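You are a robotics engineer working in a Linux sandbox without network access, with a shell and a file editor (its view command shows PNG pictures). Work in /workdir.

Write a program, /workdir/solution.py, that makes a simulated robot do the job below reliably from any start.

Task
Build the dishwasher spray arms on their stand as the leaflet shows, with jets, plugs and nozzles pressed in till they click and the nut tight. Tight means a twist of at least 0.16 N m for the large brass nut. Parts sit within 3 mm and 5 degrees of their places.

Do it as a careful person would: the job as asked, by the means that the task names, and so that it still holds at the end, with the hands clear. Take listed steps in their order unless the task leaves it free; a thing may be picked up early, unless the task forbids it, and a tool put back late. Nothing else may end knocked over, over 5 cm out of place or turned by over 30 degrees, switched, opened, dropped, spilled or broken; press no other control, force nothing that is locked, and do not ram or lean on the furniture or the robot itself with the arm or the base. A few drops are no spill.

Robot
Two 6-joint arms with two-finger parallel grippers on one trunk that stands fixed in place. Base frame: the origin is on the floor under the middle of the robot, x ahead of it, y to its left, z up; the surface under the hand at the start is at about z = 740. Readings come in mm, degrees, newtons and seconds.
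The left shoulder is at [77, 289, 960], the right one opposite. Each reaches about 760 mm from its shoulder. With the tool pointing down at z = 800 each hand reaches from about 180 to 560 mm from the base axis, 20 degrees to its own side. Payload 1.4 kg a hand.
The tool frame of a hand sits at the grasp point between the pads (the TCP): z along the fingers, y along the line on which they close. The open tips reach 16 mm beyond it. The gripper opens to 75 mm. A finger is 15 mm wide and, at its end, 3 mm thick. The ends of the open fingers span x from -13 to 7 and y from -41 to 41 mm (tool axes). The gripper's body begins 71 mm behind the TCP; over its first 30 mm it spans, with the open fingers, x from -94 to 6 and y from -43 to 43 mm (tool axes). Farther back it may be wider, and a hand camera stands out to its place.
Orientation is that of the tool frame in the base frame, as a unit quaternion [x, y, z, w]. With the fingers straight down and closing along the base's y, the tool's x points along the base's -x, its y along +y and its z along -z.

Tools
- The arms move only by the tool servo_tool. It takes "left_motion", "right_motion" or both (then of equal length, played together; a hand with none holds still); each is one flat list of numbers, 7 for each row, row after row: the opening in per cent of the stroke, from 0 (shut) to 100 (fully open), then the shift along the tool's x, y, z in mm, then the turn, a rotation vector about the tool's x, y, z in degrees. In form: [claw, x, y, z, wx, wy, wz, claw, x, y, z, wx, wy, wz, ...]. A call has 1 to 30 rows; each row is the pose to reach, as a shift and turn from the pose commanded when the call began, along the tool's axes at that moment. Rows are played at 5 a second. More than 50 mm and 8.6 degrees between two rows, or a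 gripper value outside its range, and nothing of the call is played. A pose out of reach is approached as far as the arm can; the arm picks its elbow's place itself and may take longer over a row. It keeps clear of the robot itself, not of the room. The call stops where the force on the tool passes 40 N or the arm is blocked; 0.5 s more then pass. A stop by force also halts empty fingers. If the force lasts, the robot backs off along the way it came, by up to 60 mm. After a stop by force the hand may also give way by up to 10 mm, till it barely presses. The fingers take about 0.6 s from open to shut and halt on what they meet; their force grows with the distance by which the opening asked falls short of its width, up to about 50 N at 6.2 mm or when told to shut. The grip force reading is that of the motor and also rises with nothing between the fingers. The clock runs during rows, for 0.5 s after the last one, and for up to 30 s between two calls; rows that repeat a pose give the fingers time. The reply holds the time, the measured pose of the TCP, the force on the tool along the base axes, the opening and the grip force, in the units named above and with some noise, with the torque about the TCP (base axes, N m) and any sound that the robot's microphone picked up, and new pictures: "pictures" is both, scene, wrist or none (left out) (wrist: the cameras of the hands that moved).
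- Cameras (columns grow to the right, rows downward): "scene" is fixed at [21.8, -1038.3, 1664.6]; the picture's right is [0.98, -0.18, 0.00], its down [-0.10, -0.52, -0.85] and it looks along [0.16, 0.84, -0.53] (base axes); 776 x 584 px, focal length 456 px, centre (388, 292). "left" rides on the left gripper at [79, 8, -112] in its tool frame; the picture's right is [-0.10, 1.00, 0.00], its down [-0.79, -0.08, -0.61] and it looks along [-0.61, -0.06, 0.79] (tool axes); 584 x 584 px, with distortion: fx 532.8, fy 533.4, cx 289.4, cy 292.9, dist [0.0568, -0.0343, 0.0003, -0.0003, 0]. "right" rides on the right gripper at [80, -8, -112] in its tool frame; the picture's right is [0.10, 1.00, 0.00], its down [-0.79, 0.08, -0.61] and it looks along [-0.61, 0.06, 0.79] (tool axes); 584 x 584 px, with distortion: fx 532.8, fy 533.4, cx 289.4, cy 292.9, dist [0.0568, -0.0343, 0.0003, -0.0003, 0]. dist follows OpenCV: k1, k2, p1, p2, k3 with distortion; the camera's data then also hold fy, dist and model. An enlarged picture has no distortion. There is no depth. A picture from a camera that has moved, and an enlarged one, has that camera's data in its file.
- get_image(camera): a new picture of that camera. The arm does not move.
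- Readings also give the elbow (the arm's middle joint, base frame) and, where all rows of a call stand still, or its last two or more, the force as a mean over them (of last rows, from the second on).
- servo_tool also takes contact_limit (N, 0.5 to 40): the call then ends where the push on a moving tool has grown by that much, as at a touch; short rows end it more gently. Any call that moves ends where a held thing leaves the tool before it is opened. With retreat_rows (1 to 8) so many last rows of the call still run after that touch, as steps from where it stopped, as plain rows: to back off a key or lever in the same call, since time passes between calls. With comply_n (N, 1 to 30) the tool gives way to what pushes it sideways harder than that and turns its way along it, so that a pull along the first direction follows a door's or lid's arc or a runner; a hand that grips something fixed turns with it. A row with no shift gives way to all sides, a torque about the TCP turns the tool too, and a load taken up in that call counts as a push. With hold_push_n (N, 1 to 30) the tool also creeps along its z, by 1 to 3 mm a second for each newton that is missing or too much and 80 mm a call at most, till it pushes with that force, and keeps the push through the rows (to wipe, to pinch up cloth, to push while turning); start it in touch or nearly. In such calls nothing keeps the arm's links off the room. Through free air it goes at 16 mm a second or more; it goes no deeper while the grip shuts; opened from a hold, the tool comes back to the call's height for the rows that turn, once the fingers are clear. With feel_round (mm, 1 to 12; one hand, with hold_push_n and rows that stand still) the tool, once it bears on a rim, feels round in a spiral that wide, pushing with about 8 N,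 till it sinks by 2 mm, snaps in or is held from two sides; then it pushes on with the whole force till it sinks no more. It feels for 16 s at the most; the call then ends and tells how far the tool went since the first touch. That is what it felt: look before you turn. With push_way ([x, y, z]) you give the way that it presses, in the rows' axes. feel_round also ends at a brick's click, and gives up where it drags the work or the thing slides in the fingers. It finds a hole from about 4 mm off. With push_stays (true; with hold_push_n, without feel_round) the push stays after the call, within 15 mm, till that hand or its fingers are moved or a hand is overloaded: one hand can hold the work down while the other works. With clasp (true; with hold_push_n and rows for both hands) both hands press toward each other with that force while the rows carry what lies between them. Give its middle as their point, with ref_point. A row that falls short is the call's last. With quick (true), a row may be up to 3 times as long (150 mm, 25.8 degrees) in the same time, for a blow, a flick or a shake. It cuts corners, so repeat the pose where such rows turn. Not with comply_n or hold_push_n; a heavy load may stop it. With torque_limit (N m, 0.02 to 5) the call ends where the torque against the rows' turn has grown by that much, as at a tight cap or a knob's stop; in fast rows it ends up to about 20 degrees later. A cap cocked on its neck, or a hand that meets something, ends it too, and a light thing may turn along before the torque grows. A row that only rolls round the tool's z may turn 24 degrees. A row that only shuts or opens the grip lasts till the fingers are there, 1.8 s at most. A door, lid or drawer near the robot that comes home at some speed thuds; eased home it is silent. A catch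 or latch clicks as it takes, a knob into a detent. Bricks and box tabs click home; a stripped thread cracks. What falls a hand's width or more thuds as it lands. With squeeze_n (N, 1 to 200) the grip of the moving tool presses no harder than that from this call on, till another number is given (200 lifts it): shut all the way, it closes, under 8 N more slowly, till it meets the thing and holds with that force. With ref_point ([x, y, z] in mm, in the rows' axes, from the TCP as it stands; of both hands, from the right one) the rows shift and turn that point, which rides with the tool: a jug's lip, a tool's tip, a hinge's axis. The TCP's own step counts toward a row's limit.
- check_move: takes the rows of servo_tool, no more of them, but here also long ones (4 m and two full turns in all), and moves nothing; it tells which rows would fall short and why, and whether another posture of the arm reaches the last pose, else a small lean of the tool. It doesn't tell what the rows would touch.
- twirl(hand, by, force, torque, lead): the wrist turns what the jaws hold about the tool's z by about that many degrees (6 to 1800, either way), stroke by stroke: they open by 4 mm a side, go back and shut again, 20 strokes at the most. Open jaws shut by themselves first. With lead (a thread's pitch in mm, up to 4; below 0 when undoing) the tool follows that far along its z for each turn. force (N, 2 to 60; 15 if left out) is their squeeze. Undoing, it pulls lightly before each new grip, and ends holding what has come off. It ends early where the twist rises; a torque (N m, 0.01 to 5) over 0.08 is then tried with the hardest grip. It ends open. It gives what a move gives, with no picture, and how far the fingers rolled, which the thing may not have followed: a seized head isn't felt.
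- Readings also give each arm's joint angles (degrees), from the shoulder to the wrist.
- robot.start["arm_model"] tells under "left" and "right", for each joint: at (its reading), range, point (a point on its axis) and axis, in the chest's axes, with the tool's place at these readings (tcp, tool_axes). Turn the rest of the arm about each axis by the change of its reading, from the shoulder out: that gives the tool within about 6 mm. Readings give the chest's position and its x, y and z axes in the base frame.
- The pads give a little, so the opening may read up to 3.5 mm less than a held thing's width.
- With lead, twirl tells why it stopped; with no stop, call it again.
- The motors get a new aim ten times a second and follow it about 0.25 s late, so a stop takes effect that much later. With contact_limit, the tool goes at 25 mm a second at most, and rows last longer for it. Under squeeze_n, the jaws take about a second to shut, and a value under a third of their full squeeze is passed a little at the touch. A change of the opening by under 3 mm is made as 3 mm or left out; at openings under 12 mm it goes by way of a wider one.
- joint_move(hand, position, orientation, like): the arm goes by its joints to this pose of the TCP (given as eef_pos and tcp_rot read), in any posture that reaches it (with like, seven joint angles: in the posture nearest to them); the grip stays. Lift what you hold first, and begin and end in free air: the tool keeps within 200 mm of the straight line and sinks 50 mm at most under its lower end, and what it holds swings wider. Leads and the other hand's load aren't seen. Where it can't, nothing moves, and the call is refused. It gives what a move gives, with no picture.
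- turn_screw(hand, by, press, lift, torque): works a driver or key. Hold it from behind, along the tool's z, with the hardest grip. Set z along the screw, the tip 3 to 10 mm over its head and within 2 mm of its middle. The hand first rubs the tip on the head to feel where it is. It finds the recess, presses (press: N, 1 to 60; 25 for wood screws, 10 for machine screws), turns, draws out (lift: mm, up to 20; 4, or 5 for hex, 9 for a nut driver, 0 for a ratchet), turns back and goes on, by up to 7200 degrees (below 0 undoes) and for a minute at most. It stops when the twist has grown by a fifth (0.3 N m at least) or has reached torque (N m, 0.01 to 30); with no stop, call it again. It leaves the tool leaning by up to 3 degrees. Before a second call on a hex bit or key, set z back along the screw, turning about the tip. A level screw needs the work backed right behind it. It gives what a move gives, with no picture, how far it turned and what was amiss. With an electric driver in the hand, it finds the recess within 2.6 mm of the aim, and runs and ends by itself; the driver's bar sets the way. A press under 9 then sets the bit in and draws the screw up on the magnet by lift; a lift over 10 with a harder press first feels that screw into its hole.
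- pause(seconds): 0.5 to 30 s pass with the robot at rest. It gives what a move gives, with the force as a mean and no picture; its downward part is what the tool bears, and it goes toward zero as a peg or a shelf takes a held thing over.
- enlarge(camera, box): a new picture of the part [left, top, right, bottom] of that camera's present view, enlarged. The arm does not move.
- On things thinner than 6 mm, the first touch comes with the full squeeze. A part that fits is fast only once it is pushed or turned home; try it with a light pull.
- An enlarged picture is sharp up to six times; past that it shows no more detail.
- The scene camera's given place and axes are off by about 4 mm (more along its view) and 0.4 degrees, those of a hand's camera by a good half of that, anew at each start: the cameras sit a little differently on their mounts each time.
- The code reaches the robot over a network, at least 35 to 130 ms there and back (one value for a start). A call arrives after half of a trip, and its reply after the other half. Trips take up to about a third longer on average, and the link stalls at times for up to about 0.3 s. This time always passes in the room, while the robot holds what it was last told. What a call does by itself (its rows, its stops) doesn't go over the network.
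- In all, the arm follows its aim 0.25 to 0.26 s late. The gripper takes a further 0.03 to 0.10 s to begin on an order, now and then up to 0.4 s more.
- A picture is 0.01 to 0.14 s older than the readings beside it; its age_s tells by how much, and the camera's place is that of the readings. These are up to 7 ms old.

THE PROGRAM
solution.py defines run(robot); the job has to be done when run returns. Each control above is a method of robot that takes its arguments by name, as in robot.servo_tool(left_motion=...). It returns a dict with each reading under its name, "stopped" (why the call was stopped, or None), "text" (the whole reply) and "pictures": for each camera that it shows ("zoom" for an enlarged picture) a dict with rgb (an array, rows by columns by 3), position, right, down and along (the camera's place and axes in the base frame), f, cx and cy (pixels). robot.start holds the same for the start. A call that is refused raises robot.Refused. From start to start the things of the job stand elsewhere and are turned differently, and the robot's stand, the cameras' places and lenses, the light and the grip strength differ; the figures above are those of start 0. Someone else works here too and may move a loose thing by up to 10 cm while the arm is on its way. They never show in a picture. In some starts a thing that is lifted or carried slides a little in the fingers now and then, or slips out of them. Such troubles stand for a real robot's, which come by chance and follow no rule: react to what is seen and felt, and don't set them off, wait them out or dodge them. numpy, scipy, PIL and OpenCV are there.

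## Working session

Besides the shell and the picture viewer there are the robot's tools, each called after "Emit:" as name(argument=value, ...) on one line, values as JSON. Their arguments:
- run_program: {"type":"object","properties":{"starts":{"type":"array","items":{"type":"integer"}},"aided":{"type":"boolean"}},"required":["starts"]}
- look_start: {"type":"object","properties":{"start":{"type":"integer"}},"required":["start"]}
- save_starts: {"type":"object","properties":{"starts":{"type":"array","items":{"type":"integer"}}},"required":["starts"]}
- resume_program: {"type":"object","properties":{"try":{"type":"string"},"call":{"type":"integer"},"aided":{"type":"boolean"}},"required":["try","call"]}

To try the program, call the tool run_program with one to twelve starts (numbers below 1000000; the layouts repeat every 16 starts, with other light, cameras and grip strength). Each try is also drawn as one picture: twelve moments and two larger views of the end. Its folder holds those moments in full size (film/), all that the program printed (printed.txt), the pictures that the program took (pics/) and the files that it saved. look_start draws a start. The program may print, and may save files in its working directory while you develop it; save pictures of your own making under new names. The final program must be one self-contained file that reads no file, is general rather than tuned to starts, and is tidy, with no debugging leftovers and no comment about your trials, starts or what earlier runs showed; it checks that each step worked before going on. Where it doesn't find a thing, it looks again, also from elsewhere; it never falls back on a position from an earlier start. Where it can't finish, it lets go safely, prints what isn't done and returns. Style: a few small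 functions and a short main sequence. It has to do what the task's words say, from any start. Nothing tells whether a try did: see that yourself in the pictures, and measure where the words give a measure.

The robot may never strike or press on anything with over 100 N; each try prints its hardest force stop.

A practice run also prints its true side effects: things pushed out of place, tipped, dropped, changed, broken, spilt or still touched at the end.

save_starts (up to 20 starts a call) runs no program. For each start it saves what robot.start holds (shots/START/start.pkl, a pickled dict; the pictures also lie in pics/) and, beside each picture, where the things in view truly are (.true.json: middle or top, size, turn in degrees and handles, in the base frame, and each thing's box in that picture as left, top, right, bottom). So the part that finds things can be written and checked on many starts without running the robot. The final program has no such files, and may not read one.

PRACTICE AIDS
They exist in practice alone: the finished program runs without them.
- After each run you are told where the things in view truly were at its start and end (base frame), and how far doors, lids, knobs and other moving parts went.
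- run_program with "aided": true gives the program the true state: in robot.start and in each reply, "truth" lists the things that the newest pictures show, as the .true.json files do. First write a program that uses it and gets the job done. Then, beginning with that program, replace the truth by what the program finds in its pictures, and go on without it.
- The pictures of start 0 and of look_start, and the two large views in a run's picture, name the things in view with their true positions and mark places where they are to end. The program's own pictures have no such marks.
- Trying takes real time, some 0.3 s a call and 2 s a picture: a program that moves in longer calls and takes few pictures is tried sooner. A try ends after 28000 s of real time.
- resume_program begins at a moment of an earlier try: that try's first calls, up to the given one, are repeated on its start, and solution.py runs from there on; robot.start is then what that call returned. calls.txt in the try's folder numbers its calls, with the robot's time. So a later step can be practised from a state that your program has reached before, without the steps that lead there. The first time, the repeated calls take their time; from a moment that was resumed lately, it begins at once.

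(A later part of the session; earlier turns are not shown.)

```bash
cd /workdir && wc -l src/*.py && cat src/i_build.py
```

```text
   393 src/a_core.py
   161 src/b_view.py
   288 src/c_fit.py
   128 src/d_world.py
    98 src/e_find.py
   218 src/f_bench.py
   160 src/g_plan.py
   141 src/h_handle.py
   510 src/i_build.py
    61 src/w_main.py
     1 src/x0.py
     8 src/x1.py
    21 src/x2.py
    36 src/x3.py
    15 src/x4.py
    42 src/x5.py
    82 src/z_dev.py
  2363 total


# ---------------------------------------------------------------- threading things on the spindle

SEATS = (45, 61, 87, 110, 123, 135.5)       # the middles of what is on the spindle, over the table
ALL_ROUND = np.arange(0, 360, 10) * DEG


def move_stand(bench, place):
    """Takes note of where the stand, with all that is on it, has been seen."""
    stand = bench.stand
    shift = pose(flat(place - stand.place))
    for thing in [stand] + bench.built:
        thing.T = shift @ thing.T


def find_stand(bench):
    """Looks for the stand and the arms on it from above, in case that they have moved."""
    before = bench.stand.T
    for aside in (0.6, -0.6, 1.3, -1.3, 0):
        view = bench.sight(before[:3, 3] + UP * 35, 350, aside)
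        for thing in bench.built:
            view.hide(thing.shape, thing.T, 3)
        T, score = max(find_fixture([view], STAND, TABLE, lambda points: bench.unclaimed(points) & (norm(points - before[:3, 3]) < 160)),
                       fit([view], STAND, before, near(before, (8, 8, 0.1), (0.1, 0.1, 3)), (5, 2.5, 1.5)), key=best_fit)
        note('find stand', score, (T - before)[:3, 3])  #D
        if score > (0.12 if bench.arms() else 0.22):
            move_stand(bench, T[:3, 3])
            view.unmask()
            with contextlib.suppress(Trouble):
                return find_angles(bench, view)
            move_stand(bench, before[:3, 3])
    raise Trouble("the stand was not found")


def draw_nearer(bench):
    """Slides the stand a little toward the robot if it stands at the very end of the arms' reach."""
    stand, toward, grip = bench.stand, heading(np.pi), np.array([-2.0, 0.0, 5.0])
    hand = min(bench.hands, key=lambda hand: norm(stand.place - hand.base))
    way = min(norm((stand.place - hand.base)[:2]) - 582, 38 - norm(stand.place - bench.home))

    def in_the_way(place):
        return (any(thing.top_at(place + circle(82, 0, count=90)).any() for thing in bench.loose(REST, JET_BOARD, NOZZLE_BOARD))
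                or any(norm(flat(part.place - place)) < 84 + part.shape.radius for part in bench.loose(*PARTS)))

    while way > 8 and in_the_way(stand.place + toward * way):
        way -= 4
    if way <= 8:
        return
    bench.travel(hand, hand.solve(placed(leaning(bearing(stand.place - hand.base), 48 * DEG), grip, stand.place + UP * 64)), 45)
    hand.grip(0, 200)
    start = hand.where(grip)
    for force in np.arange(3, 24, 1.5):
        if abs(hand.opening - 13) < 4 and (left := way + 4 - (hand.where(grip) - start) @ toward) > 2:
            hand.push(grip, toward * force, min(left, 12))
            note('draw', force, hand.where(grip) - start, hand.reply[hand.name + '_wrist_force'], hand.opening)  #D
    move_stand(bench, stand.place + toward * ((hand.where(grip) - start) @ toward))
    hand.grip(45)
    hand.withdraw()
    find_stand(bench)
    note('drawn', way, stand.place - bench.home); tr('stand')  #D


def spindle_end(bench, hand):
    """Where the foot of the spindle is, by its upper end as seen past the thing in the hand."""
    start, bodies = bench.stand.T, SPINDLE.bodies
    shown = np.vstack([carry(start, block(19, 19, 100, 152)), hand.where(hand.load.place + block(18, 18, -18, 18))])
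    view = refit_load(hand, hand.close_up(shown))
    if bench.built:
        last = bench.built[-1].shape
        collar = last.bodies[last.is_arm] + UP * SEATS[len(bench.built) - 1]
        bodies = [collar, bodies[0].clip((-9, -9, collar[:, 2].max()), None), *bodies[1:]]
    shape = Shape("spindle", None, bodies, SPINDLE.rims)
    T, score = seek(view, shape, start, 10, near(start, (3, 3, 3), (0.2, 0.2, 0.2)))
    note('spindle', T[:3, 3], T[:3, 3] - bench.stand.place, score, 'load', hand.where(hand.load.place) - T[:3, 3], (hand.pose() @ hand.load.T)[:2, 2] / DEG); show(view, view.load, (shape, T), text='spindle %.2f' % score)  #D
    if score < 0.33:
        raise Trouble("the spindle is not where it was")
    return carry(T, UP * 140) - UP * 140


def over_spindle(bench, shape, leans, seat):
    """Holds a thing beside the spindle's end. Gives the hand, its azimuth and the foot of the spindle."""
    clear = 152 - shape.bottom
    goal = Goal(pose(bench.stand.place + UP * seat), leans, ALL_ROUND, np.linspace(2, clear + 3 - seat, 5))
    hand, tool = fetch(bench, shape, goal)
    azimuth = bearing(tool[:3, 1]) - np.pi / 2
    asides = [heading(azimuth + side) * (shape.width / 2 + 14) for side in (np.pi / 2, -np.pi / 2)]
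    aside = min(asides, key=lambda aside: norm(goal.T[:3, 3] + aside - hand.base))
    bench.travel(hand, hand.solve(upright(hand.load.T, bench.stand.place + UP * clear + aside, azimuth)))
    foot = spindle_end(bench, hand)
    if (short := foot[2] + clear - hand.where(hand.load.place)[2]) > 1:
        hand.slide(UP * (short + 3))
    return hand, azimuth, foot


def seated(view, shape, T):
    """The pose of a thing that should sit here on the spindle; None if the picture does not show it."""
    found, score = seek(view, shape, T, 8, near(T, (3, 3, 3), (2, 2, 3)))
    note('seated', (found - T)[:3, 3], found[:3, 2], score); show(view, (shape, found), text='seated %.2f' % score); tr(shape.name[-4:] + '|stand')  #D
    return frame(T[:3, 3], UP, found[:3, 0]) if score > 0.3 and abs(found[2, 3] - T[2, 3]) < 6 else None


def thread(bench, shape):
    """Slides a ring, the spacer or a spray arm down the spindle."""
    seat = SEATS[len(bench.built)]
    leans = {lean: abs(lean - 35) / 25 for lean in range(25, 46 if shape.is_arm else 51, 5)}
    hand, azimuth, foot = over_spindle(bench, shape, leans, seat)

    def tool(height):
        return upright(hand.load.T, foot + UP * height, azimuth)

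    hand.glide(tool(152 - shape.bottom), pace=8)
    hover, entered = 149 - shape.bottom, max(106 - shape.bottom, seat + 1)
    for _ in range(4):
        hand.settle(tool(hover), hand.load.place, 0.9, UP, 2.5, tries=4)
        hand.glide(tool(entered), pace=5)
        miss = hand.where(hand.load.place) - foot - UP * entered
        note('entered', miss, hand.reply[hand.name + '_wrist_force'])  #D
        if entered + miss[2] + shape.bottom > 138 or norm(miss[:2]) > 9:
            hand.slide(UP * 35)
            raise Trouble(f"the {shape.name} does not go on the spindle")
        if miss[2] < 9:
            break
        hand.glide(tool(hover := 134 - shape.bottom), pace=5)       # it has jammed: lift it free, and set it straight
    foot += flat(miss) * (norm(miss[:2]) > 2)
    with contextlib.suppress(Stopped):      # from here on it can only slide down to its seat
        hand.glide(tool(seat + 1), pace=7)
    note('down', hand.where(hand.load.place) - foot, hand.reply[hand.name + '_wrist_force'])  #D
    T = frame(bench.stand.place + UP * seat, UP, release(hand).T[:3, 0])
    found = seated(hand.close_up(carry(T, block(60 if shape.is_arm else 26, 26, -26, 26))), shape, T)
    if found is None and (found := seated(bench.sight(T[:3, 3], 260, 0), shape, T)) is None:
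        raise Trouble(f"the {shape.name} does not sit in its place")
    bench.built.append(Thing(shape, found))
    bench.things.append(bench.built[-1])


# ---------------------------------------------------------------- turning the spray arms

def find_angles(bench, view):
    """Measures which way the spray arms point, the upper one first."""
    for arm in bench.arms()[::-1]:
        starts = [pose(arm.place) @ turn(2, bearing(arm.T[:3, 0]) + angle * DEG) for angle in range(-88, 92, 4)]
        starts = sorted(starts, key=lambda T: clearness(view, arm.shape, T, 4))[-3:]
        T, score = max((fit([view], arm.shape, T, near(T, (1.5, 1.5, 0.5), (0.7, 0.7, 3)), (5, 3, 1.5, 1)) for T in starts), key=best_fit)
        note('angle', arm.shape.name, bearing(T[:3, 0]) / DEG, (T - arm.T)[:3, 3], score); show(view, (arm.shape, T), text='angle %.2f' % score)  #D
        if sum(colours_shown(view, arm.shape, T @ turn(2, np.pi))) > sum(colours_shown(view, arm.shape, T)) + 0.6:
            T = T @ turn(2, np.pi)
        note('colours', np.array(colours_shown(view, arm.shape, T)), np.array(colours_shown(view, arm.shape, T @ turn(2, np.pi))))  #D
        if score > 0.37:
            arm.T = frame(arm.place, UP, T[:3, 0])
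        elif arm is bench.arms()[-1]:
            raise Trouble(f"the {arm.shape.name} was not seen on the stand")
        view.hide(arm.shape, arm.T, 2)


def pushes(bench, arm, start, angle):
    """The ways to push an arm round by an angle with the shut fingertips: (cost, hand, path)."""
    way, level = np.sign(angle), arm.place + UP * (arm.shape.top - 12)
    after = Thing(arm.shape, arm.T @ turn(2, angle))
    for hand, end, lean, aside in itertools.product([hand for hand in bench.hands if not hand.load], (0, np.pi), (20, 45), (-40, 0, 40)):
        axes = leaning(bearing(arm.place - hand.base) + aside * DEG, lean * DEG)

        def posture(turned, height=0):
            return hand.solve(placed(axes, PINCH + (0, 0, 3), level + heading(start + end + turned) * 90 + UP * height), 3 * DEG)

        def lag(thing, turned, gap, heights):
            """How far behind the bar the fingertips are when they have this gap to it."""
            room = Room([bench.table, thing], hand, 0)
            for behind in np.arange(8, 40, 1.5) * DEG:
                path = [posture(turned - way * behind, height) for height in heights]
                if all(q is not None for q in path) and room.clearance(*path) > gap:
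                    return behind
            return np.nan

        if any(posture(turned) is None for turned in (-way * 0.4, angle - way * 0.25)):
            continue
        first, last = -way * lag(arm, 0, 7, (0, 15, 30)), angle - way * lag(after, angle, 0, (0,))
        if np.isnan(first + last):
            continue
        path = [posture(first, height) for height in (45, 30, 18, 8)]
        path += [posture(turned) for turned in np.linspace(first, last, int(abs(last - first) / (5 * DEG)) + 3)]
        path += [posture(last - way * 0.1, height) for height in (0, 15, 30, 45)]
        if all(q is not None for q in path):
            gap = Room([thing for thing in bench.things if thing is not arm], hand, 0).clearance(*path[::2])
            if gap > 3:
                yield max(hand.strain(q) for q in path) + np.exp(-gap / 6) + 3 * abs(angle - last) + abs(hand.q - path[0]).max() / 3, hand, path


def swing(bench, arm, target, within):
    """Pushes a spray arm round till it points this way."""
    for _ in range(8):
        now = bearing(arm.T[:3, 0])
        angle = (target - now + np.pi) % (2 * np.pi) - np.pi
        note('swing', now / DEG, target / DEG)  #D
        if abs(angle) < within:
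            return
        steps = [np.clip(angle, -most * DEG, most * DEG) for most in (110, 70, 40, 20)]
        for step in dict.fromkeys(steps + [-np.sign(angle) * most * DEG for most in (110, 70)]):
            if ways := list(pushes(bench, arm, now, step)):
                break
        else:
            raise Trouble(f"the {arm.shape.name} cannot be turned")
        _, hand, path = min(ways, key=cheapest)
        bench.travel(hand, path[0], 0)
        arm.T = arm.T @ turn(2, step)
        hand.follow(path[1:-4] + path[-5:-4] * 2 + path[-4:])
        find_angles(bench, bench.sight(arm.place, 300, 0))
    raise Trouble(f"the {arm.shape.name} does not turn as it should")


def line_up(bench):
    """Turns the rinse arm till it lies along the wash arm."""
    find_angles(bench, bench.sight(bench.arms()[1].place, 300, 0))
    for _ in range(4):
        lower, upper = (bearing(arm.T[:3, 0]) for arm in bench.arms())
        note('line up', half_turn(lower - upper) / DEG); tr('arm$')  #D
        if abs(half_turn(lower - upper)) < 3.5 * DEG:
            return
        swing(bench, bench.arms()[1], upper + half_turn(lower - upper), 3 * DEG)
    raise Trouble("the spray arms are not in line")


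# ---------------------------------------------------------------- jets, plugs and nozzles

def rocking(arm):
    """The angle by which a bar, loose on the spindle, gives way to a light push."""
    return 0.88 / arm.shape.top


def tilted(arm, T, hole):
    """The turn that a firm push at this hole gives a bar; the plastic one yields more."""
    angle = rocking(arm) * (1.28 if arm.shape.colour else 1)
    return twist([0, 0, 0, *np.cross(UP, T[:3, 0]) * np.sign(hole[0]) * angle])


def hole_goal(arm, hole, shape):
    across = bearing(arm.T[:3, 1]) + np.r_[-45:46:15, 135:226:15] * DEG
    leans = {-46: 0, -52: 0.3} | ({-22: 0, -34: 0} if shape is PLUG else {})
    return Goal(pose(carry(arm.T, hole) + UP * 7) @ tilted(arm, arm.T, hole), leans, across, (0, 14, 32))


def next_hole(bench, arm, shape):
    """Chooses the hole that is filled next; turns the arm first if that pays."""
    holes = [hole for hole, part in arm.shape.holes if part is shape]
    holder = bench.holder()
    side = holder.side if holder else np.sign(np.median([thing.place[1] for thing in bench.search(shape)]))

    def costs(T):
        now, arm.T = arm.T, T
        planners = [Planner(bench, shape, hole_goal(arm, hole, shape)._replace(leans={-46: 0})) for hole in holes]
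        arm.T = now
        return [min([7] + [cost + (3 if holder else 1.5) * (hand.side != side) for (hand, _), cost in planner.onward.items()])
                for planner in planners]

    if min(now := costs(arm.T)) > 1.2:
        turns = {angle: costs(arm.T @ turn(2, angle * DEG)) for angle in range(-165, 181, 15) if angle}
        angle = min(turns, key=lambda angle: min(turns[angle]) + np.mean(turns[angle]) / 2 + abs(angle) / 300)
        note('holes', np.array(now), angle, np.array(turns[angle]))  #D
        if min(turns[angle]) < min(now) - 0.8:
            swing(bench, arm, bearing(arm.T[:3, 0]) + angle * DEG, 7 * DEG)
            now = costs(arm.T)
    note('holes', np.array(now))  #D
    return holes[np.argmin(now)]


def stem_tip(hand):
    return carry(hand.load.T, UP * hand.load.shape.bottom)


def look_at_hole(hand, arm, hole, T):
    """A picture of the held part, a hole and its neighbours, for the bar in this pose."""
    return refit_load(hand, hand.close_up(carry(T, hole + block(66 if arm.shape.colour else 46, 18, 0, 20))))


def well_seen(arm, score):
    """Whether a fit is to be trusted; bare steel has fainter edges than coloured plastic."""
    return score > (0.52 if arm.shape.colour else 0.33)


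def measure(hand, arm, hole, level, spread):
    """Measures the held part and the bar, whose height is known to this spread, in one picture. Gives the bar's pose."""
    view = look_at_hole(hand, arm, hole, level)
    fits = []
    for angle in (0, 7, -7, 14, -14, 22, -22, 30, -30):
        start = level @ turn(2, angle * DEG)
        fits.append(seek(view, arm.shape, start, 8, near(start, (0.6, 0.6, spread), (0.1, 0.1, 0.75), start[:3, :3])))
        if fits[-1][1] > 0.55:
            break
    T, score = max(fits, key=best_fit)
    rel = inverse(T) @ hand.pose() @ hand.load.T; note('measure', carry(rel, UP * hand.load.shape.bottom) - hole, rel[:2, 2] / DEG, (T - arm.T)[:3, 3], round(bearing(T[:3, 0]) / DEG, 1), len(fits), score); show(view, view.load, (arm.shape, T), text='aim %.2f' % score)  #D
    if not well_seen(arm, score):
        raise Trouble(f"the {arm.shape.name} is not where it was")
    arm.T = frame(arm.place, UP, T[:3, 0])
    return frame(T[:3, 3], UP, T[:3, 0])


def aim(hand, arm, spot, azimuth):
    """Brings the stem's tip just over a spot on the bar, tilted as the bar will tilt. Gives the pose of the level bar."""
    level = arm.T
    for attempt in range(9):
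        level = measure(hand, arm, spot, level, 0.05 if attempt else 1)
        tip, funnel = stem_tip(hand), carry(level, spot) - UP * 0.5
        axes, slope = tilted(arm, level, spot) @ upright(hand.load.T, funnel, azimuth), hand.arc(tip) / hand.arc(tip)[2]
        off = hand.where(tip) - funnel
        landing = norm((off - slope * off[2])[:2])
        note('landing', landing, off[2])  #D
        if landing < 0.45 + 0.05 * attempt and off[2] < 7.5:
            return level
        if off[2] > 10.5:
            hand.glide(placed(axes, tip, funnel + slope * 6.5))
            hand.settle(placed(axes, tip, funnel + slope * 6), tip, 0.7, unit(slope), 1.2, 0.8 * DEG, tries=3)
        else:
            hand.settle(placed(axes, tip, funnel + slope * 4.5), tip, 0.3, unit(slope), 1.2, 1.2 * DEG, tries=4)
    raise Trouble(f"the {hand.load.shape.name} cannot be brought over its hole")


def stem_miss(hand, arm, hole, level):
    """How far the stem's tip is from the hole's mouth while it bears on the bar; None if the picture does not tell."""
    def bearing_on(depth):
        reach = hand.where(stem_tip(hand)) - level[:3, 3]
        swung, spot = turn(2, bearing(reach * hole[0])), (np.sign(hole[0]) * norm(reach[:2]), 0, hole[2])
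        return placed(tilted(arm, swung, hole) @ swung, spot, level[:3, 3] + reach + UP * depth)

    view = look_at_hole(hand, arm, hole, bearing_on(0))
    T, score = max((seek(view, arm.shape, T, reach, near(T, (2.5, 3, 3), (3, 1.5, 2), T[:3, :3]))
                    for T, reach in ((bearing_on(0.7), 5), (bearing_on(7), 5), (bearing_on(0.7), 12))), key=best_fit)
    note('miss', carry(inverse(T), hand.where(stem_tip(hand))) - hole, (inverse(level) @ T)[:2, 2] / DEG, carry(inverse(level), carry(T, hole)) - hole, score); show(view, view.load, (arm.shape, T), text='miss %.2f' % score)  #D
    miss, ray = hand.where(stem_tip(hand)) - carry(T, hole), hand.where(stem_tip(hand)) - view.eye
    afloat = np.clip(miss @ T[:3, 2] - 0.4, 0, 1.5)     # the tip bears on the bar, so this is an error in distance
    return miss - ray * afloat / (ray @ T[:3, 2]) if well_seen(arm, score) else None


def bear_down(hand, arm, spot, level):
    """Sets the stem's tip on a spot of the bar, and follows it down till the bar resists."""
    give, point = (abs(spot[0]) - 16) * rocking(arm), carry(level, spot)
    hand.sink(stem_tip(hand), (hand.where(stem_tip(hand)) - point)[2] + 2)
    way = -UP * give + unit(flat(level[:3, 3] - point)) * 0.05 * give
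    hand.descend(stem_tip(hand), [point - UP * 1.5 + way * share for share in np.linspace(0, 1, int(give / 4) + 2)[1:]])
    note('descended', carry(inverse(level), hand.where(stem_tip(hand))) - spot, hand.reply[hand.name + '_wrist_force'])  #D


def find_mouth(hand, arm, hole, level):
    """Slides the stem's tip over the bar into the hole's mouth. Tells whether it is there."""
    inward = unit(flat(level[:3, 3] - carry(level, hole)))
    for attempt in range(6):
        if (miss := stem_miss(hand, arm, hole, level)) is None:
            return not arm.shape.colour
        along, across = miss @ inward, np.cross(inward, miss)[2]
        if norm(miss[:2]) < 0.7 + 0.1 * attempt or miss[2] < -3 and norm(miss[:2]) < 2:
            return True
        if abs(across) > 4:
            break
        # the bar swings along with a sideways move, unless the tip slides along it at the same time
        shift = -flat(miss) + inward * 4.5 * (abs(across) > 1 and abs(along) < 2.5)
        hand.settle(pose(shift + UP * 0.1 * (shift @ inward)) @ hand.pose(), stem_tip(hand), 0.3, UP, 1, tries=4)
    return False


def press(hand):
    """Presses harder and harder. Tells whether there was a click."""
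    tip, start = stem_tip(hand), hand.where(stem_tip(hand))
    for force in (7, 13, 17, 21):
        if "snap" in hand.sounds or (start - hand.where(tip))[2] > 11 + force:
            break
        with contextlib.suppress(Stopped):
            hand.push(tip, -UP * force)
        note('push', force, hand.where(tip) - start, hand.reply[hand.name + '_wrist_force'], hand.opening)  #D
    hand.push(tip, -UP, rows=2)
    return "snap" in hand.sounds


def grip_higher(hand, level, hole, azimuth):
    """Takes hold of a part that stands half way in its hole a little farther up."""
    part, tip, pressing = hand.load, stem_tip(hand), hand.pose()
    hand.glide(placed(upright(part.T, level[:3, 3], azimuth), tip, carry(level, hole) + UP * (part.shape.bottom + 7)), pace=6)
    standing = hand.pose() @ part.T
    hand.grip(part.shape.width + 5)
    hand.settle(up(hand.pose(), 2.3), PINCH, 0.5, tries=5)
    hand.grip(0)
    part.T = squared(part.shape, inverse(hand.pose()) @ standing)
    refit_load(hand)
    hand.glide(up(pressing, 3), pace=6)


def click_in(hand, arm, hole, azimuth):
    """One go at a hole. Tells whether the part has clicked in."""
    inboard = 6.5 if hand.load.shape is NOZZLE else 0      # a first touch at the mouth would flick the light bar away
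    spot = hole - (np.sign(hole[0]) * inboard, 0, 0)
    level, hand.sounds = aim(hand, arm, spot, azimuth), ""
    bear_down(hand, arm, spot, level)
    if find_mouth(hand, arm, hole, level):
        for regrips_left in (2, 1, 0):
            if press(hand):
                return True
            miss = stem_miss(hand, arm, hole, level)
            if miss is None or miss[2] > -4.5 or norm(miss[:2]) > 2.5 or not regrips_left:
                break
            grip_higher(hand, level, hole, azimuth)     # the stem is in, but the fingertips have met the bar
    mouth = carry(level, hole)
    for height in (-3, 22):     # held upright, the stem comes out without taking the bar along
        hand.glide(placed(upright(hand.load.T, mouth, azimuth), stem_tip(hand), mouth + UP * height), pace=6)
    return False


def press_in(bench, shape):
    """Puts one jet, plug or nozzle into the upper arm and presses it till it clicks."""
    arm = bench.arms()[-1]
    hole = next_hole(bench, arm, shape)
    hand, tool = fetch(bench, shape, hole_goal(arm, hole, shape))
    azimuth = bearing(tool[:3, 1]) - np.pi / 2
    bench.travel(hand, hand.solve(pose(UP * 24 - heading(azimuth) * 4) @ tool, -2 * DEG))
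    if not any(click_in(hand, arm, hole, azimuth) for _ in range(4)):
        hand.load.badly_held = True
        raise Trouble(f"a {shape.name} does not click in")
    release(hand, 5)
    arm.shape = filled(arm.shape, hole, shape)


# ---------------------------------------------------------------- the nut

NUT_GRIP = np.array([3.0, 0.0, 14.0])
PITCH = 1.25


def set_nut(bench):
    """Sets the nut on the end of the spindle."""
    hand, azimuth, foot = over_spindle(bench, NUT, {lean: abs(lean - 35) / 25 for lean in range(25, 56, 5)}, 144)
    middle = hand.load.place
    hand.glide(upright(hand.load.T, foot + UP * 159, azimuth), pace=8)
    for _ in range(3):
        foot, arc = spindle_end(bench, hand), hand.arc(middle)
        for attempt in range(2):
            hover = upright(hand.load.T, foot + UP * 151.5 + arc / arc[2] * 4, azimuth)
            hand.settle(hover, hand.load.place, 0.4, arc, 1.2, tries=5)
            foot = foot if attempt else spindle_end(bench, hand)
        hand.sink(middle, 11)
        refit_load(hand)
        note('nut down', hand.where(hand.load.place) - foot)  #D
        if hand.where(hand.load.place)[2] - foot[2] < 148.5:
            nut = release(hand, 14)
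            nut.T = pose(bench.stand.place + UP * 144.2)
            bench.things.append(nut)
            return bench.built.append(nut)
        hand.glide(upright(hand.load.T, foot + UP * 158, azimuth), pace=6)
    raise Trouble("the nut does not go on the thread")


def measure_nut(bench, hand, middle):
    """Where the nut is, and the gap between it and the ring."""
    view = hand.close_up(middle + block(24, 24, -26, 14))
    T, sure = max((fit([view], NUT, pose(middle + UP * rise), near(pose(middle), (4, 4, 3), (0.5, 0.5, 0.5)), (4, 2, 1, 0.6, 0.4, 0.3))
                   for rise in (0, -3, 3)), key=best_fit)
    view.hide(NUT, T, 0.6)
    under = pose(T[:3, 3] + UP * (123 + TABLE - middle[2]))
    S, score = max((fit([view], RING, up(under, rise), near(under, (0.4, 0.4, 4), (0.2, 0.2, 0.2)), (2, 1, 0.6, 0.4, 0.3))
                    for rise in (0, -2, 2)), key=best_fit)
    note('nut', T[:3, 3], T[2, 3] - S[2, 3] - 12.5, sure, score, [(x['centre'], x['yaw']) for x in truth('nut')]); show(view, (NUT, T), (RING, S), text='nut')  #D
    if sure < 0.3:
        raise Trouble("the nut is not on the spindle")
    return T[:3, 3], T[2, 3] - S[2, 3] - 12.5


def widest_stroke(bench, middle):
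    """The hand, the lean and the azimuths of the longest turn about the nut."""
    ways = []
    for hand, lean in itertools.product(bench.hands, np.arange(30, 61, 5) * DEG):
        room, run = Room([thing for thing in bench.things if thing is not bench.built[-1]], hand, 46), []
        for azimuth in bearing(middle - hand.base) + np.arange(-110, 111, 5) * DEG:
            q = hand.solve(placed(leaning(azimuth, lean), NUT_GRIP, middle), 6 * DEG)
            run = run + [azimuth] if q is not None and hand.strain(q) < 1.5 and room.clearance(q) > 2 else []
            ways.append((abs(lean - 35 * DEG) / (2 * DEG) - min(len(run), 30), hand, lean, run))
    return min(ways, key=cheapest)[1:]


def tighten(bench):
    """Screws the nut down, stroke by stroke, till it resists with well over the twist that is asked."""
    nut = bench.built[-1]
    hand, lean, azimuths = widest_stroke(bench, bench.stand.place + UP * 136)
    note('stroke', hand.name, lean / DEG, len(azimuths) * 5)  #D
    if len(azimuths) < 6:
        raise Trouble("the nut is out of reach")

    def tool(azimuth):
        return placed(leaning(azimuth, lean), NUT_GRIP, middle + UP)

    middle, halfway = nut.place, len(azimuths) // 2
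    bench.travel(hand, hand.solve(up(tool(azimuths[halfway]), 22)), 46)
    middle, _ = measure_nut(bench, hand, middle)
    hand.glide(tool(azimuths[halfway]), pace=7)
    hand.follow([hand.solve(tool(azimuth), -3 * DEG) for azimuth in azimuths[halfway:]])
    advance, stops = PITCH * (azimuths[-1] - azimuths[0]) / (2 * np.pi), 0
    for stroke in range(int(18 / advance)):
        if stroke % 3 == 0:
            middle, gap = measure_nut(bench, hand, middle)
            nut.T = pose(bench.stand.place + UP * (SEATS[-1] + gap))
            hand.settle(tool(azimuths[-1]), NUT_GRIP, 1.5, tries=1)
        hand.grip(0, 25, 6)
        try:
            hand.follow([hand.solve(tool(azimuth), -3 * DEG) for azimuth in azimuths[-2::-1]], **({"torque_limit": 0.25} if gap < 1.5 else {}))
            stops = 0
        except Stopped:
            stops += gap < 1.5
        note('stroke', stroke, gap, hand.opening, hand.reply[hand.name + '_moment'], hand.sounds)  #D
        hand.grip(46, 200, 3)
        if stops >= 2 and measure_nut(bench, hand, middle)[1] < 0.7:
            return hand.withdraw()
        middle, gap = middle - UP * min(advance, max(gap, 0)), gap - advance
        now = azimuths[0] + (bearing(hand.pose()[:3, 1]) - np.pi / 2 - azimuths[0] + 1) % (2 * np.pi) - 1
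        hand.follow([hand.solve(tool(azimuth), -3 * DEG) for azimuth in azimuths if azimuth > now or azimuth == azimuths[-1]])
    raise Trouble("the nut does not get tight")
```

```bash
cd /workdir && cat src/a_core.py && cat src/w_main.py
```

```text
"""Builds the dishwasher spray arms on their stand, in the order of the leaflet.

Lengths are in mm, angles in radians, and poses are 4 x 4 matrices in the base frame.
"""
import collections
import contextlib
import itertools

import cv2
import numpy as np
from scipy.spatial.transform import Rotation

cv2.setNumThreads(1)

DEG = np.pi / 180
UP = np.array([0.0, 0.0, 1.0])
TABLE = 740.0


class Trouble(Exception):
    """A step did not work out."""


class Stopped(Trouble):
    """The robot ended a move early."""


# ---------------------------------------------------------------- geometry

def norm(v):
    return np.linalg.norm(v, axis=-1)


def unit(v):
    v = np.asarray(v, float)
    return v / np.maximum(norm(v), 1e-9)[..., None]


def flat(v):
    return np.array([v[0], v[1], 0.0])


def heading(angle):
    return np.array([np.cos(angle), np.sin(angle), 0.0])


def bearing(v):
    return np.arctan2(v[1], v[0])


def between(a, b):
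    return np.arccos(np.clip(unit(a) @ unit(b), -1, 1))


def half_turn(angle):
    """The smallest turn that does the same to a bar."""
    return (angle + np.pi / 2) % np.pi - np.pi / 2


def pose(position=(0, 0, 0), axes=np.eye(3)):
    T = np.eye(4)
    T[:3, :3], T[:3, 3] = axes, position
    return T


def up(T, height):
    return pose(UP * height) @ T


def turn(axis, angle):
    T, i, j = np.eye(4), (axis + 1) % 3, (axis + 2) % 3
    T[i, i] = T[j, j] = np.cos(angle)
    T[j, i], T[i, j] = np.sin(angle), -np.sin(angle)
    return T


def twist(v):
    return pose(v[:3], cv2.Rodrigues(np.array(v[3:6], float))[0])


def rotvec(T):
    return Rotation.from_matrix(T[:3, :3]).as_rotvec()


def inverse(T):
    return pose(-T[:3, :3].T @ T[:3, 3], T[:3, :3].T)


def carry(T, points):
    return np.asarray(points, float) @ T[:3, :3].T + T[:3, 3]


def frame(position, z, x=(1, 0.01, 0.02)):
    """The pose with this z axis, and with its x axis as near to x as can be."""
    z = unit(z)
    y = unit(np.cross(z, x))
    return pose(position, np.column_stack([np.cross(y, z), y, z]))


def leaning(azimuth, lean, side=0.0):
    """Tool axes for fingers that point down and lean out toward the azimuth, camera behind."""
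    return turn(2, azimuth) @ turn(0, side) @ turn(1, np.pi - lean)


def placed(axes, point, target):
    """The tool pose with these axes that brings a point of the tool to the target."""
    return pose(target - axes[:3, :3] @ point, axes[:3, :3])


def cheapest(way):
    return way[0]


def solve_squares(errors, x, outlier, rounds=5):
    """Least squares that give little weight to errors beyond `outlier`."""
    for _ in range(rounds):
        now = errors(x)
        weights = (1 + (now / outlier) ** 2) ** -0.5
        J = np.array([errors(x + nudge) - now for nudge in np.eye(len(x)) * 1e-4]).T / 1e-4
        x = x - np.linalg.lstsq(J * weights[:, None], now * weights, rcond=None)[0]
    errors(x)
    return x


# ---------------------------------------------------------------- the arms

JOINT_AXES = (2, 1, 1, 1, 2, 0)
LINKS = (pose((20, 0, 0)), pose((0, 0, 264)), pose((245, 0, 60)), pose((74, 0, 0)), pose(),
         pose((166.3, 0, -44)) @ turn(1, np.pi / 2))
LIMITS = np.array([[-110, -60, -50, -82, -80, -113], [110, 100, 76, 82, 80, 113]]) * DEG
STIFFNESS = np.array([80, 80, 80, 10, 10, 10]) * 1000.0     # N mm per radian
SAG = np.array([0, 0.1, 0, 0.39, 0.42, 0.09]) * DEG / 100   # unread bending for each mm of the hand's lever
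PLAY = np.array([0.195, 0.085, 0.035, 0.14, 0.19, 0.09]) * DEG
TIP = np.array([7.0, 0.0, 13.7])                            # corner of the shut fingertips
STROKE = 75.0


def links(base, q):
    """The frames of the six joints and of the tool."""
    frames = [pose(base)]
    for axis, angle, link in zip(JOINT_AXES, q, LINKS):
        frames.append(frames[-1] @ turn(axis, angle) @ link)
    return frames


def joints_for(base, T):
    """The joint angles that give this tool pose; None where it is too far away."""
    wrist = carry(T, (-44, 0, -166.3)) - base
    yaw = bearing(wrist)
    R = turn(2, -yaw) @ T
    side, pitch = np.arcsin(np.clip(R[1, 2], -1, 1)), np.arctan2(-R[2, 2], R[0, 2])
    rest = (turn(1, pitch) @ turn(2, side)).T @ R
    r, z = norm(wrist[:2]) - 20 - 74 * np.cos(pitch), wrist[2] + 74 * np.sin(pitch)
    upper, fore = 264, np.hypot(245, 60)
    cosine = (r * r + z * z - upper ** 2 - fore ** 2) / (2 * upper * fore)
    if abs(cosine) > 1:
        return None
    bend = np.arccos(cosine)
    shoulder = np.arctan2(r, z) - np.arctan2(fore * np.sin(bend), upper + fore * cosine)
    elbow = bend - np.arctan2(245, 60)
    return np.array([yaw, shoulder, elbow, pitch - shoulder - elbow, side, np.arctan2(rest[2, 1], rest[1, 1])])


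def camera_pose(picture):
    return frame(picture["position"], picture["along"], picture["right"])


class Hand:
    """One arm, steered joint by joint, so that the joints' friction can be made up for."""

    def __init__(self, robot, name):
        self.robot, self.name, self.side = robot, name, 1 if name == "left" else -1
        model = robot.start["arm_model"][name]
        chest = np.array(robot.start["chest position"]) * UP
        self.origin = self.base = flat(model["point"][0]) + chest.round(-1)
        axes = np.array(model["tool_axes"])
        tool = frame(np.array(model["tcp"]) + self.base * UP, axes[2], axes[0])
        self.given_mount = inverse(tool) @ camera_pose(robot.start["pictures"][name])
        self.mount, self.lens = self.given_mount, robot.start["pictures"][name]
        self.offsets = np.zeros(6)          # true joint angles less their readings
        self.slack = np.zeros(6)            # where each joint lies in its play, from -1 to 1
        self.friction = np.ones((2, 6))     # learnt factors on the dead bands, backward and forward
        self.gap, self.squeeze, self.sounds = STROKE, 200, ""
        self.load = self.taken = None       # the held thing, and how and where it was taken
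        self.shunned = []                   # postures in which something went wrong
        self.other, self.adrift = None, False       # adrift: a stop has changed the commanded pose
        self.read = None
        self.take(robot.start)
        self.aim = self.sent = self.read

    def take(self, reply):
        a = np.array(reply[self.name + "_joint angles"]) * DEG
        q = np.array([-self.side * a[0], a[1], a[3] - np.pi / 2, a[4],
                      self.side * (a[5] - np.pi / 2), -self.side * a[6]])
        miss = reply[self.name + "_eef_pos"] - links(self.origin, q)[-1][:3, 3]
        J = self.jacobian(q)[:3]
        read = q + J.T @ np.linalg.solve(J @ J.T + 5000 * np.eye(3), miss)
        if self.read is not None:
            self.slack = np.clip(self.slack - (read - self.read) / PLAY, -1, 1)
        self.read, self.opening, self.reply = read, reply[self.name + "_opening"], reply

    def bend(self, read, slack):
        """What the hand's weight and the gears' play add to the joints' readings."""
        levers = -self.jacobian(read, (-35, 0, -105))[2]
        loaded = np.tanh(levers / 23) * (0, 0, 0, 0.8, 0.8, 0.8)
        return SAG * levers + PLAY * (loaded + (1 - abs(loaded)) * slack)

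    @property
    def q(self):
        return self.read + self.offsets + self.bend(self.read, self.slack)

    def pose(self, q=None):
        return links(self.base, self.q if q is None else q)[-1]

    def where(self, point):
        return carry(self.pose(), point)

    def jacobian(self, q, point=(0, 0, 0)):
        frames = np.array(links(self.base, q))
        axes = frames[np.arange(6), :3, JOINT_AXES]
        return np.vstack([np.cross(axes, carry(frames[6], point) - frames[:6, :3, 3]).T, axes.T])

    def solve(self, T, margin=0.0):
        q = joints_for(self.base, T)
        return q if q is not None and self.leeway(q).min() >= margin else None

    def leeway(self, q):
        return np.minimum(q - self.offsets - LIMITS[0], LIMITS[1] - q + self.offsets)

    def strain(self, q):
        """Grows as the joints near their limits and as the arm stretches out."""
        return np.sum(np.exp(-self.leeway(q) / (7 * DEG))) + np.exp((q[2] + 55 * DEG) / (-7 * DEG))

    def band(self, q, ways):
        """How far the aim has to lead each joint before it moves the given way."""
        reach = norm((links(self.base, q)[3][:3, 3] - self.base)[:2])
        width = np.array([0.33, 0.25 + 0.0036 * reach, 0.95, 1.2, 1.0, 0.75]) * DEG
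        return ways * width * np.where(ways > 0, self.friction[1], self.friction[0])

    def play(self, aims, **limits):
        """Sends the motors along these aims (as joint readings), raised so that they bear the load."""
        aims, weight = list(aims), self.load.shape.weight if self.load else 0
        while aims:
            origin, rows = inverse(self.pose(self.sent)), [np.zeros(6)]
            while aims and len(rows) <= 30 and norm(rows[-1][3:]) < 160:
                for share in 0.8 ** np.arange(30):
                    aim = self.aim + (aims[0] - self.aim) * share
                    self.sent = aim + self.jacobian(aim)[2] * weight / STIFFNESS
                    step = origin @ self.pose(self.sent)
                    row = np.r_[step[:3, 3], rotvec(step) / DEG]
                    if norm((row - rows[-1])[:3]) < 46 and norm((row - rows[-1])[3:]) < 8.2:
                        break
                rows.append(row)
                self.aim = aims.pop(0) if share == 1 else aim
            motion = [float(x) for row in rows[1:] for x in (self.gap / STROKE * 100, *row)]
            self.take(self.robot.servo_tool(**{self.name + "_motion": motion}, squeeze_n=self.squeeze, **limits))
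            self.sounds += str(self.reply.get("heard", ""))
            if self.reply["stopped"]:
                self.aim = self.sent = self.read
                self.adrift = self.other.adrift = True
                raise Stopped(f"the {self.name} arm was {self.reply['stopped']}")
            if "out of reach" in self.reply["text"]:
                self.restart()

    def restart(self):
        """Makes the present pose the commanded one, after rows that fell short or were stopped."""
        position, orientation, angles = (self.reply[self.name + key] for key in ("_eef_pos", "_tcp_rot", "_joint angles"))
        self.aim = self.sent = self.read
        self.take(self.robot.joint_move(hand=self.name, position=position, orientation=orientation, like=angles))
        self.adrift = False

    def follow(self, path, **limits):
        """Moves along a list of true joint angles, with the aim led by the friction."""
        if any(q is None for q in path):
            raise Trouble(f"the {self.name} arm cannot reach that far")
        before, slack, ways, aims = self.q, self.slack, np.zeros(6), []
        for start, end in zip([before] + list(path), path):
            ways = np.where(abs(end - start) > 0.06 * DEG, np.sign(end - start), ways)
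            slack = np.clip(slack - (end - start) / (0.2 * DEG), -1, 1)
            aims.append(end - self.offsets - self.bend(end - self.offsets, slack) + 0.9 * self.band(end, ways))
        self.play(aims + aims[-1:], **limits)
        self.slack = np.where(np.ptp([before, *path], axis=0) > 1.5 * DEG, slack, self.slack)
        if len(path) > 2:
            lag = (self.aim - self.read) / (self.band(self.q, ways) + 1e-9)
            for j in np.nonzero((ways * (path[-1] - path[max(-5, -len(path))]) > 1.5 * DEG) & (abs(lag - 1) < 0.6))[0]:
                self.friction[int(ways[j] > 0), j] *= 1 + 0.15 * (lag[j] - 1)

    def sweep(self, goal, start=None, pace=40):
        """A path that is straight in the joints and eases out at its end."""
        start = self.q if start is None else start
        speeds = self.jacobian((start + goal) / 2) @ (goal - start)
        count = int(max(norm(speeds[:3]) / pace, norm(speeds[3:]) / (7 * DEG))) + 1
        shares = [*np.arange(1, count) / count, 1 - 0.4 / count, 1 - 0.1 / count, 1]
        return [start + (goal - start) * share for share in shares]

    def glide(self, T, pace=12):
        """Moves the tool straight to this pose."""
        begin = self.pose()
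        step, spin = T[:3, 3] - begin[:3, 3], rotvec(inverse(begin) @ T)
        count = int(max(norm(step) / pace, norm(spin) / (5 * DEG))) + 2
        self.follow([self.solve(pose(step * share) @ begin @ twist([0, 0, 0, *spin * share]), -3 * DEG)
                     for share in np.arange(1, count + 1) / count])

    def slide(self, shift):
        self.glide(pose(shift) @ self.pose())

    def withdraw(self):
        """Draws the fingers up and back, as far as the arm's reach allows."""
        back = -self.pose()[:3, 2]
        for distance, way in itertools.product((45, 25), unit([UP + back, UP, back, UP - heading(self.q[0])])):
            if self.solve(pose(way * distance) @ self.pose(), -2 * DEG) is not None:
                return self.slide(way * distance)

    def grip(self, gap, squeeze=None, rows=5):
        self.gap, self.squeeze = min(gap, STROKE), squeeze or self.squeeze
        self.play([self.read.copy()] * rows)

    def arc(self, point):
        """The way in which a point of the tool sinks when only the shoulder turns."""
        return unit(self.jacobian(self.q, point)[:3, 1])

    def settle(self, T, point, within=0.5, free=None, slack=2.0, angle=1.5 * DEG, tries=10):
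        """Creeps till a point of the tool is where T puts it, moving as few joints as will do.

        Along the direction `free` the point may be off by `slack`. Gives the distance that is left.
        """
        weights = np.diag([1.0] * 3 + [0.6 * within / angle] * 3)
        if free is not None:
            weights[:3, :3] -= (1 - 0.7 * within / slack) * np.outer(free, free)
        choices = np.array(list(itertools.product((0, 1), repeat=6))[1:])
        pushing = np.zeros(6)
        for attempt in range(tries + 1):
            now = self.pose()
            miss = weights @ np.r_[carry(T, point) - carry(now, point), rotvec(T @ inverse(now))]
            if max(norm(miss[:3]), 0.6 * norm(miss[3:])) < within or attempt == tries:
                return norm(miss[:3])
            J = weights @ self.jacobian(self.q, point)
            masked = J * choices[:, None, :]
            steps = np.linalg.pinv(masked) @ miss * choices
            scatter = (norm(J.T) * np.where(pushing, 0.07, 0.12) * DEG) ** 2
            step = steps[np.argmin(norm(miss - steps @ J.T) ** 2 + choices @ scatter)]
            ways, before = np.sign(step), self.read
            step += self.bend(before, self.slack) - self.bend(before, np.where(ways, -ways, self.slack))
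            fresh = before + 0.8 * (step + self.band(self.q, ways))
            onward = self.aim + ways * np.maximum(0.8 * abs(step), 0.09 * DEG)
            lead = np.where(ways == pushing, onward, fresh) - before
            resting = np.clip(self.aim - before, *(self.band(self.q, np.full(6, s * 0.4)) for s in (-1, 1)))
            bound = abs(step) + 1.7 * abs(self.band(self.q, ways))
            self.play([before + np.where(ways == 0, resting, np.clip(lead, -bound, bound))])
            pushing = ways

    def sink(self, point, depth):
        """Lowers a point of the tool by the shoulder alone, with a force of a few newtons at most."""
        start, lever = self.read, -self.jacobian(self.q, point)[2, 1]
        shoulder = np.eye(6)[1]
        lead = self.band(self.q, shoulder)
        self.play([start + lead * 0.8] + [start + lead + shoulder * depth / lever * s for s in (0.4, 0.7, 1, 1)])

    def descend(self, point, targets):
        """Goes on from sinking: leads a point of the tool down through these targets, by the shoulder and the elbow."""
        def step(target):
            return np.r_[0, np.linalg.pinv(self.jacobian(self.q, point)[:3, 1:3]) @ (target - self.where(point)), 0, 0, 0]

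        ways = np.sign(step(targets[-1]))
        aim = np.where(np.arange(6) == 2, self.read + 0.9 * self.band(self.q, ways), self.aim)
        for target in targets:
            onward = ways * np.maximum(ways * step(target), 0)
            self.play([aim + onward * share for share in (0, 0.5, 1, 1)])
            aim = self.aim

    def push(self, point, force, travel=1.0, rows=4):
        """Presses with this force at a point of the tool, which may move on by `travel`."""
        J = self.jacobian(self.q, point)
        step = np.linalg.solve(J, np.r_[unit(force), 0, 0, 0])
        lead = self.band(self.q, np.clip(step / (0.03 * DEG), -1, 1)) * 0.7 + step * travel
        goal = self.read + lead + J[:3].T @ force / STIFFNESS
        self.play([self.aim + (goal - self.aim) * min(1, (i + 1) / rows) for i in range(rows + 1)])

    def picture(self, box=None):
        if box is None:
            return View(self, self.robot.get_image(camera=self.name)["pictures"][self.name])
        return View(self, self.robot.enlarge(camera=self.name, box=[int(x) for x in box])["pictures"]["zoom"])

    def close_up(self, points):
        """An enlarged picture that shows these points."""
        local = carry(inverse(self.pose() @ self.mount), points)
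        pixels = local[:, :2] / np.maximum(local[:, 2:], 1) * self.lens["f"] + (self.lens["cx"], self.lens["cy"])
        size = self.lens["rgb"].shape[0]
        half = np.clip(np.ptp(pixels, axis=0).max() / 2, size / 11, size / 2 - 1)
        middle = np.clip((pixels.min(0) + pixels.max(0)) / 2, half, size - half)
        return self.picture([*(middle - half), *(middle + half)])




# ---------------------------------------------------------------- the job

def recover(bench):
    """After a step that went wrong: gets the hands clear and brings what is known up to date."""
    bench.active.shunned.append(bench.active.q)
    for hand in bench.hands:
        if hand.load:
            with contextlib.suppress(Stopped):
                hand.grip(0)
        if hand.load and hand.opening < 4:
            bench.last_seen[hand.load.shape], hand.load = flat(hand.where(PINCH)) + UP * TABLE, None
        if bench.room(hand).clearance(hand.q) < 10:
            with contextlib.suppress(Trouble):
                hand.slide(UP * 35)
    if bench.stand:
        with contextlib.suppress(Trouble):
            find_stand(bench)


def persist(bench, step, *arguments):
    """Does a step; tries it again, a few times, if it goes wrong. Tells whether it is done."""
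    for attempt in range(8):
        try:
            if attempt:
                recover(bench)
            step(bench, *arguments)
            return True
        except (Trouble, bench.hands[0].robot.Refused, ValueError, cv2.error) as trouble:
            print(f"Trouble: {trouble}.")
            note('TROUBLE', trouble, '' if isinstance(trouble, Trouble) else __import__('traceback').format_exc()[-700:]); count_trouble()  #D
    return False


def clear_hands(bench):
    """Puts back what is still held, and takes the hands away."""
    if hand := bench.holder():
        lay_down(bench, *hand.taken)
    for hand in bench.hands:
        bench.park(hand)


STEPS = [("calibrating at the leaflet", find_leaflet), ("finding the parts", Bench.survey),
         ("drawing the stand within reach", draw_nearer),
         ("the lower ring", thread, RING), ("the wash arm", thread, WASH_ARM),
         *[(f"jet {n + 1}", press_in, JET) for n in range(6)], *[(f"plug {n + 1}", press_in, PLUG) for n in range(2)],
         ("the spacer", thread, SPACER), ("the rinse arm", thread, RINSE_ARM),
         *[(f"nozzle {n + 1}", press_in, NOZZLE) for n in range(4)], ("lining up the arms", line_up),
         ("the upper ring", thread, RING), ("the nut", set_nut), ("tightening the nut", tighten),
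         ("lining up the arms again", line_up)]


def run(robot):
    bench = Bench(robot)
    for index, (_, *step) in enumerate(STEPS):
        if not persist(bench, *step):
            print("Not done:", ", ".join(name for name, *_ in STEPS[index:]))
            break
    if not persist(bench, clear_hands):
        print("Not done: clearing the hands")
```

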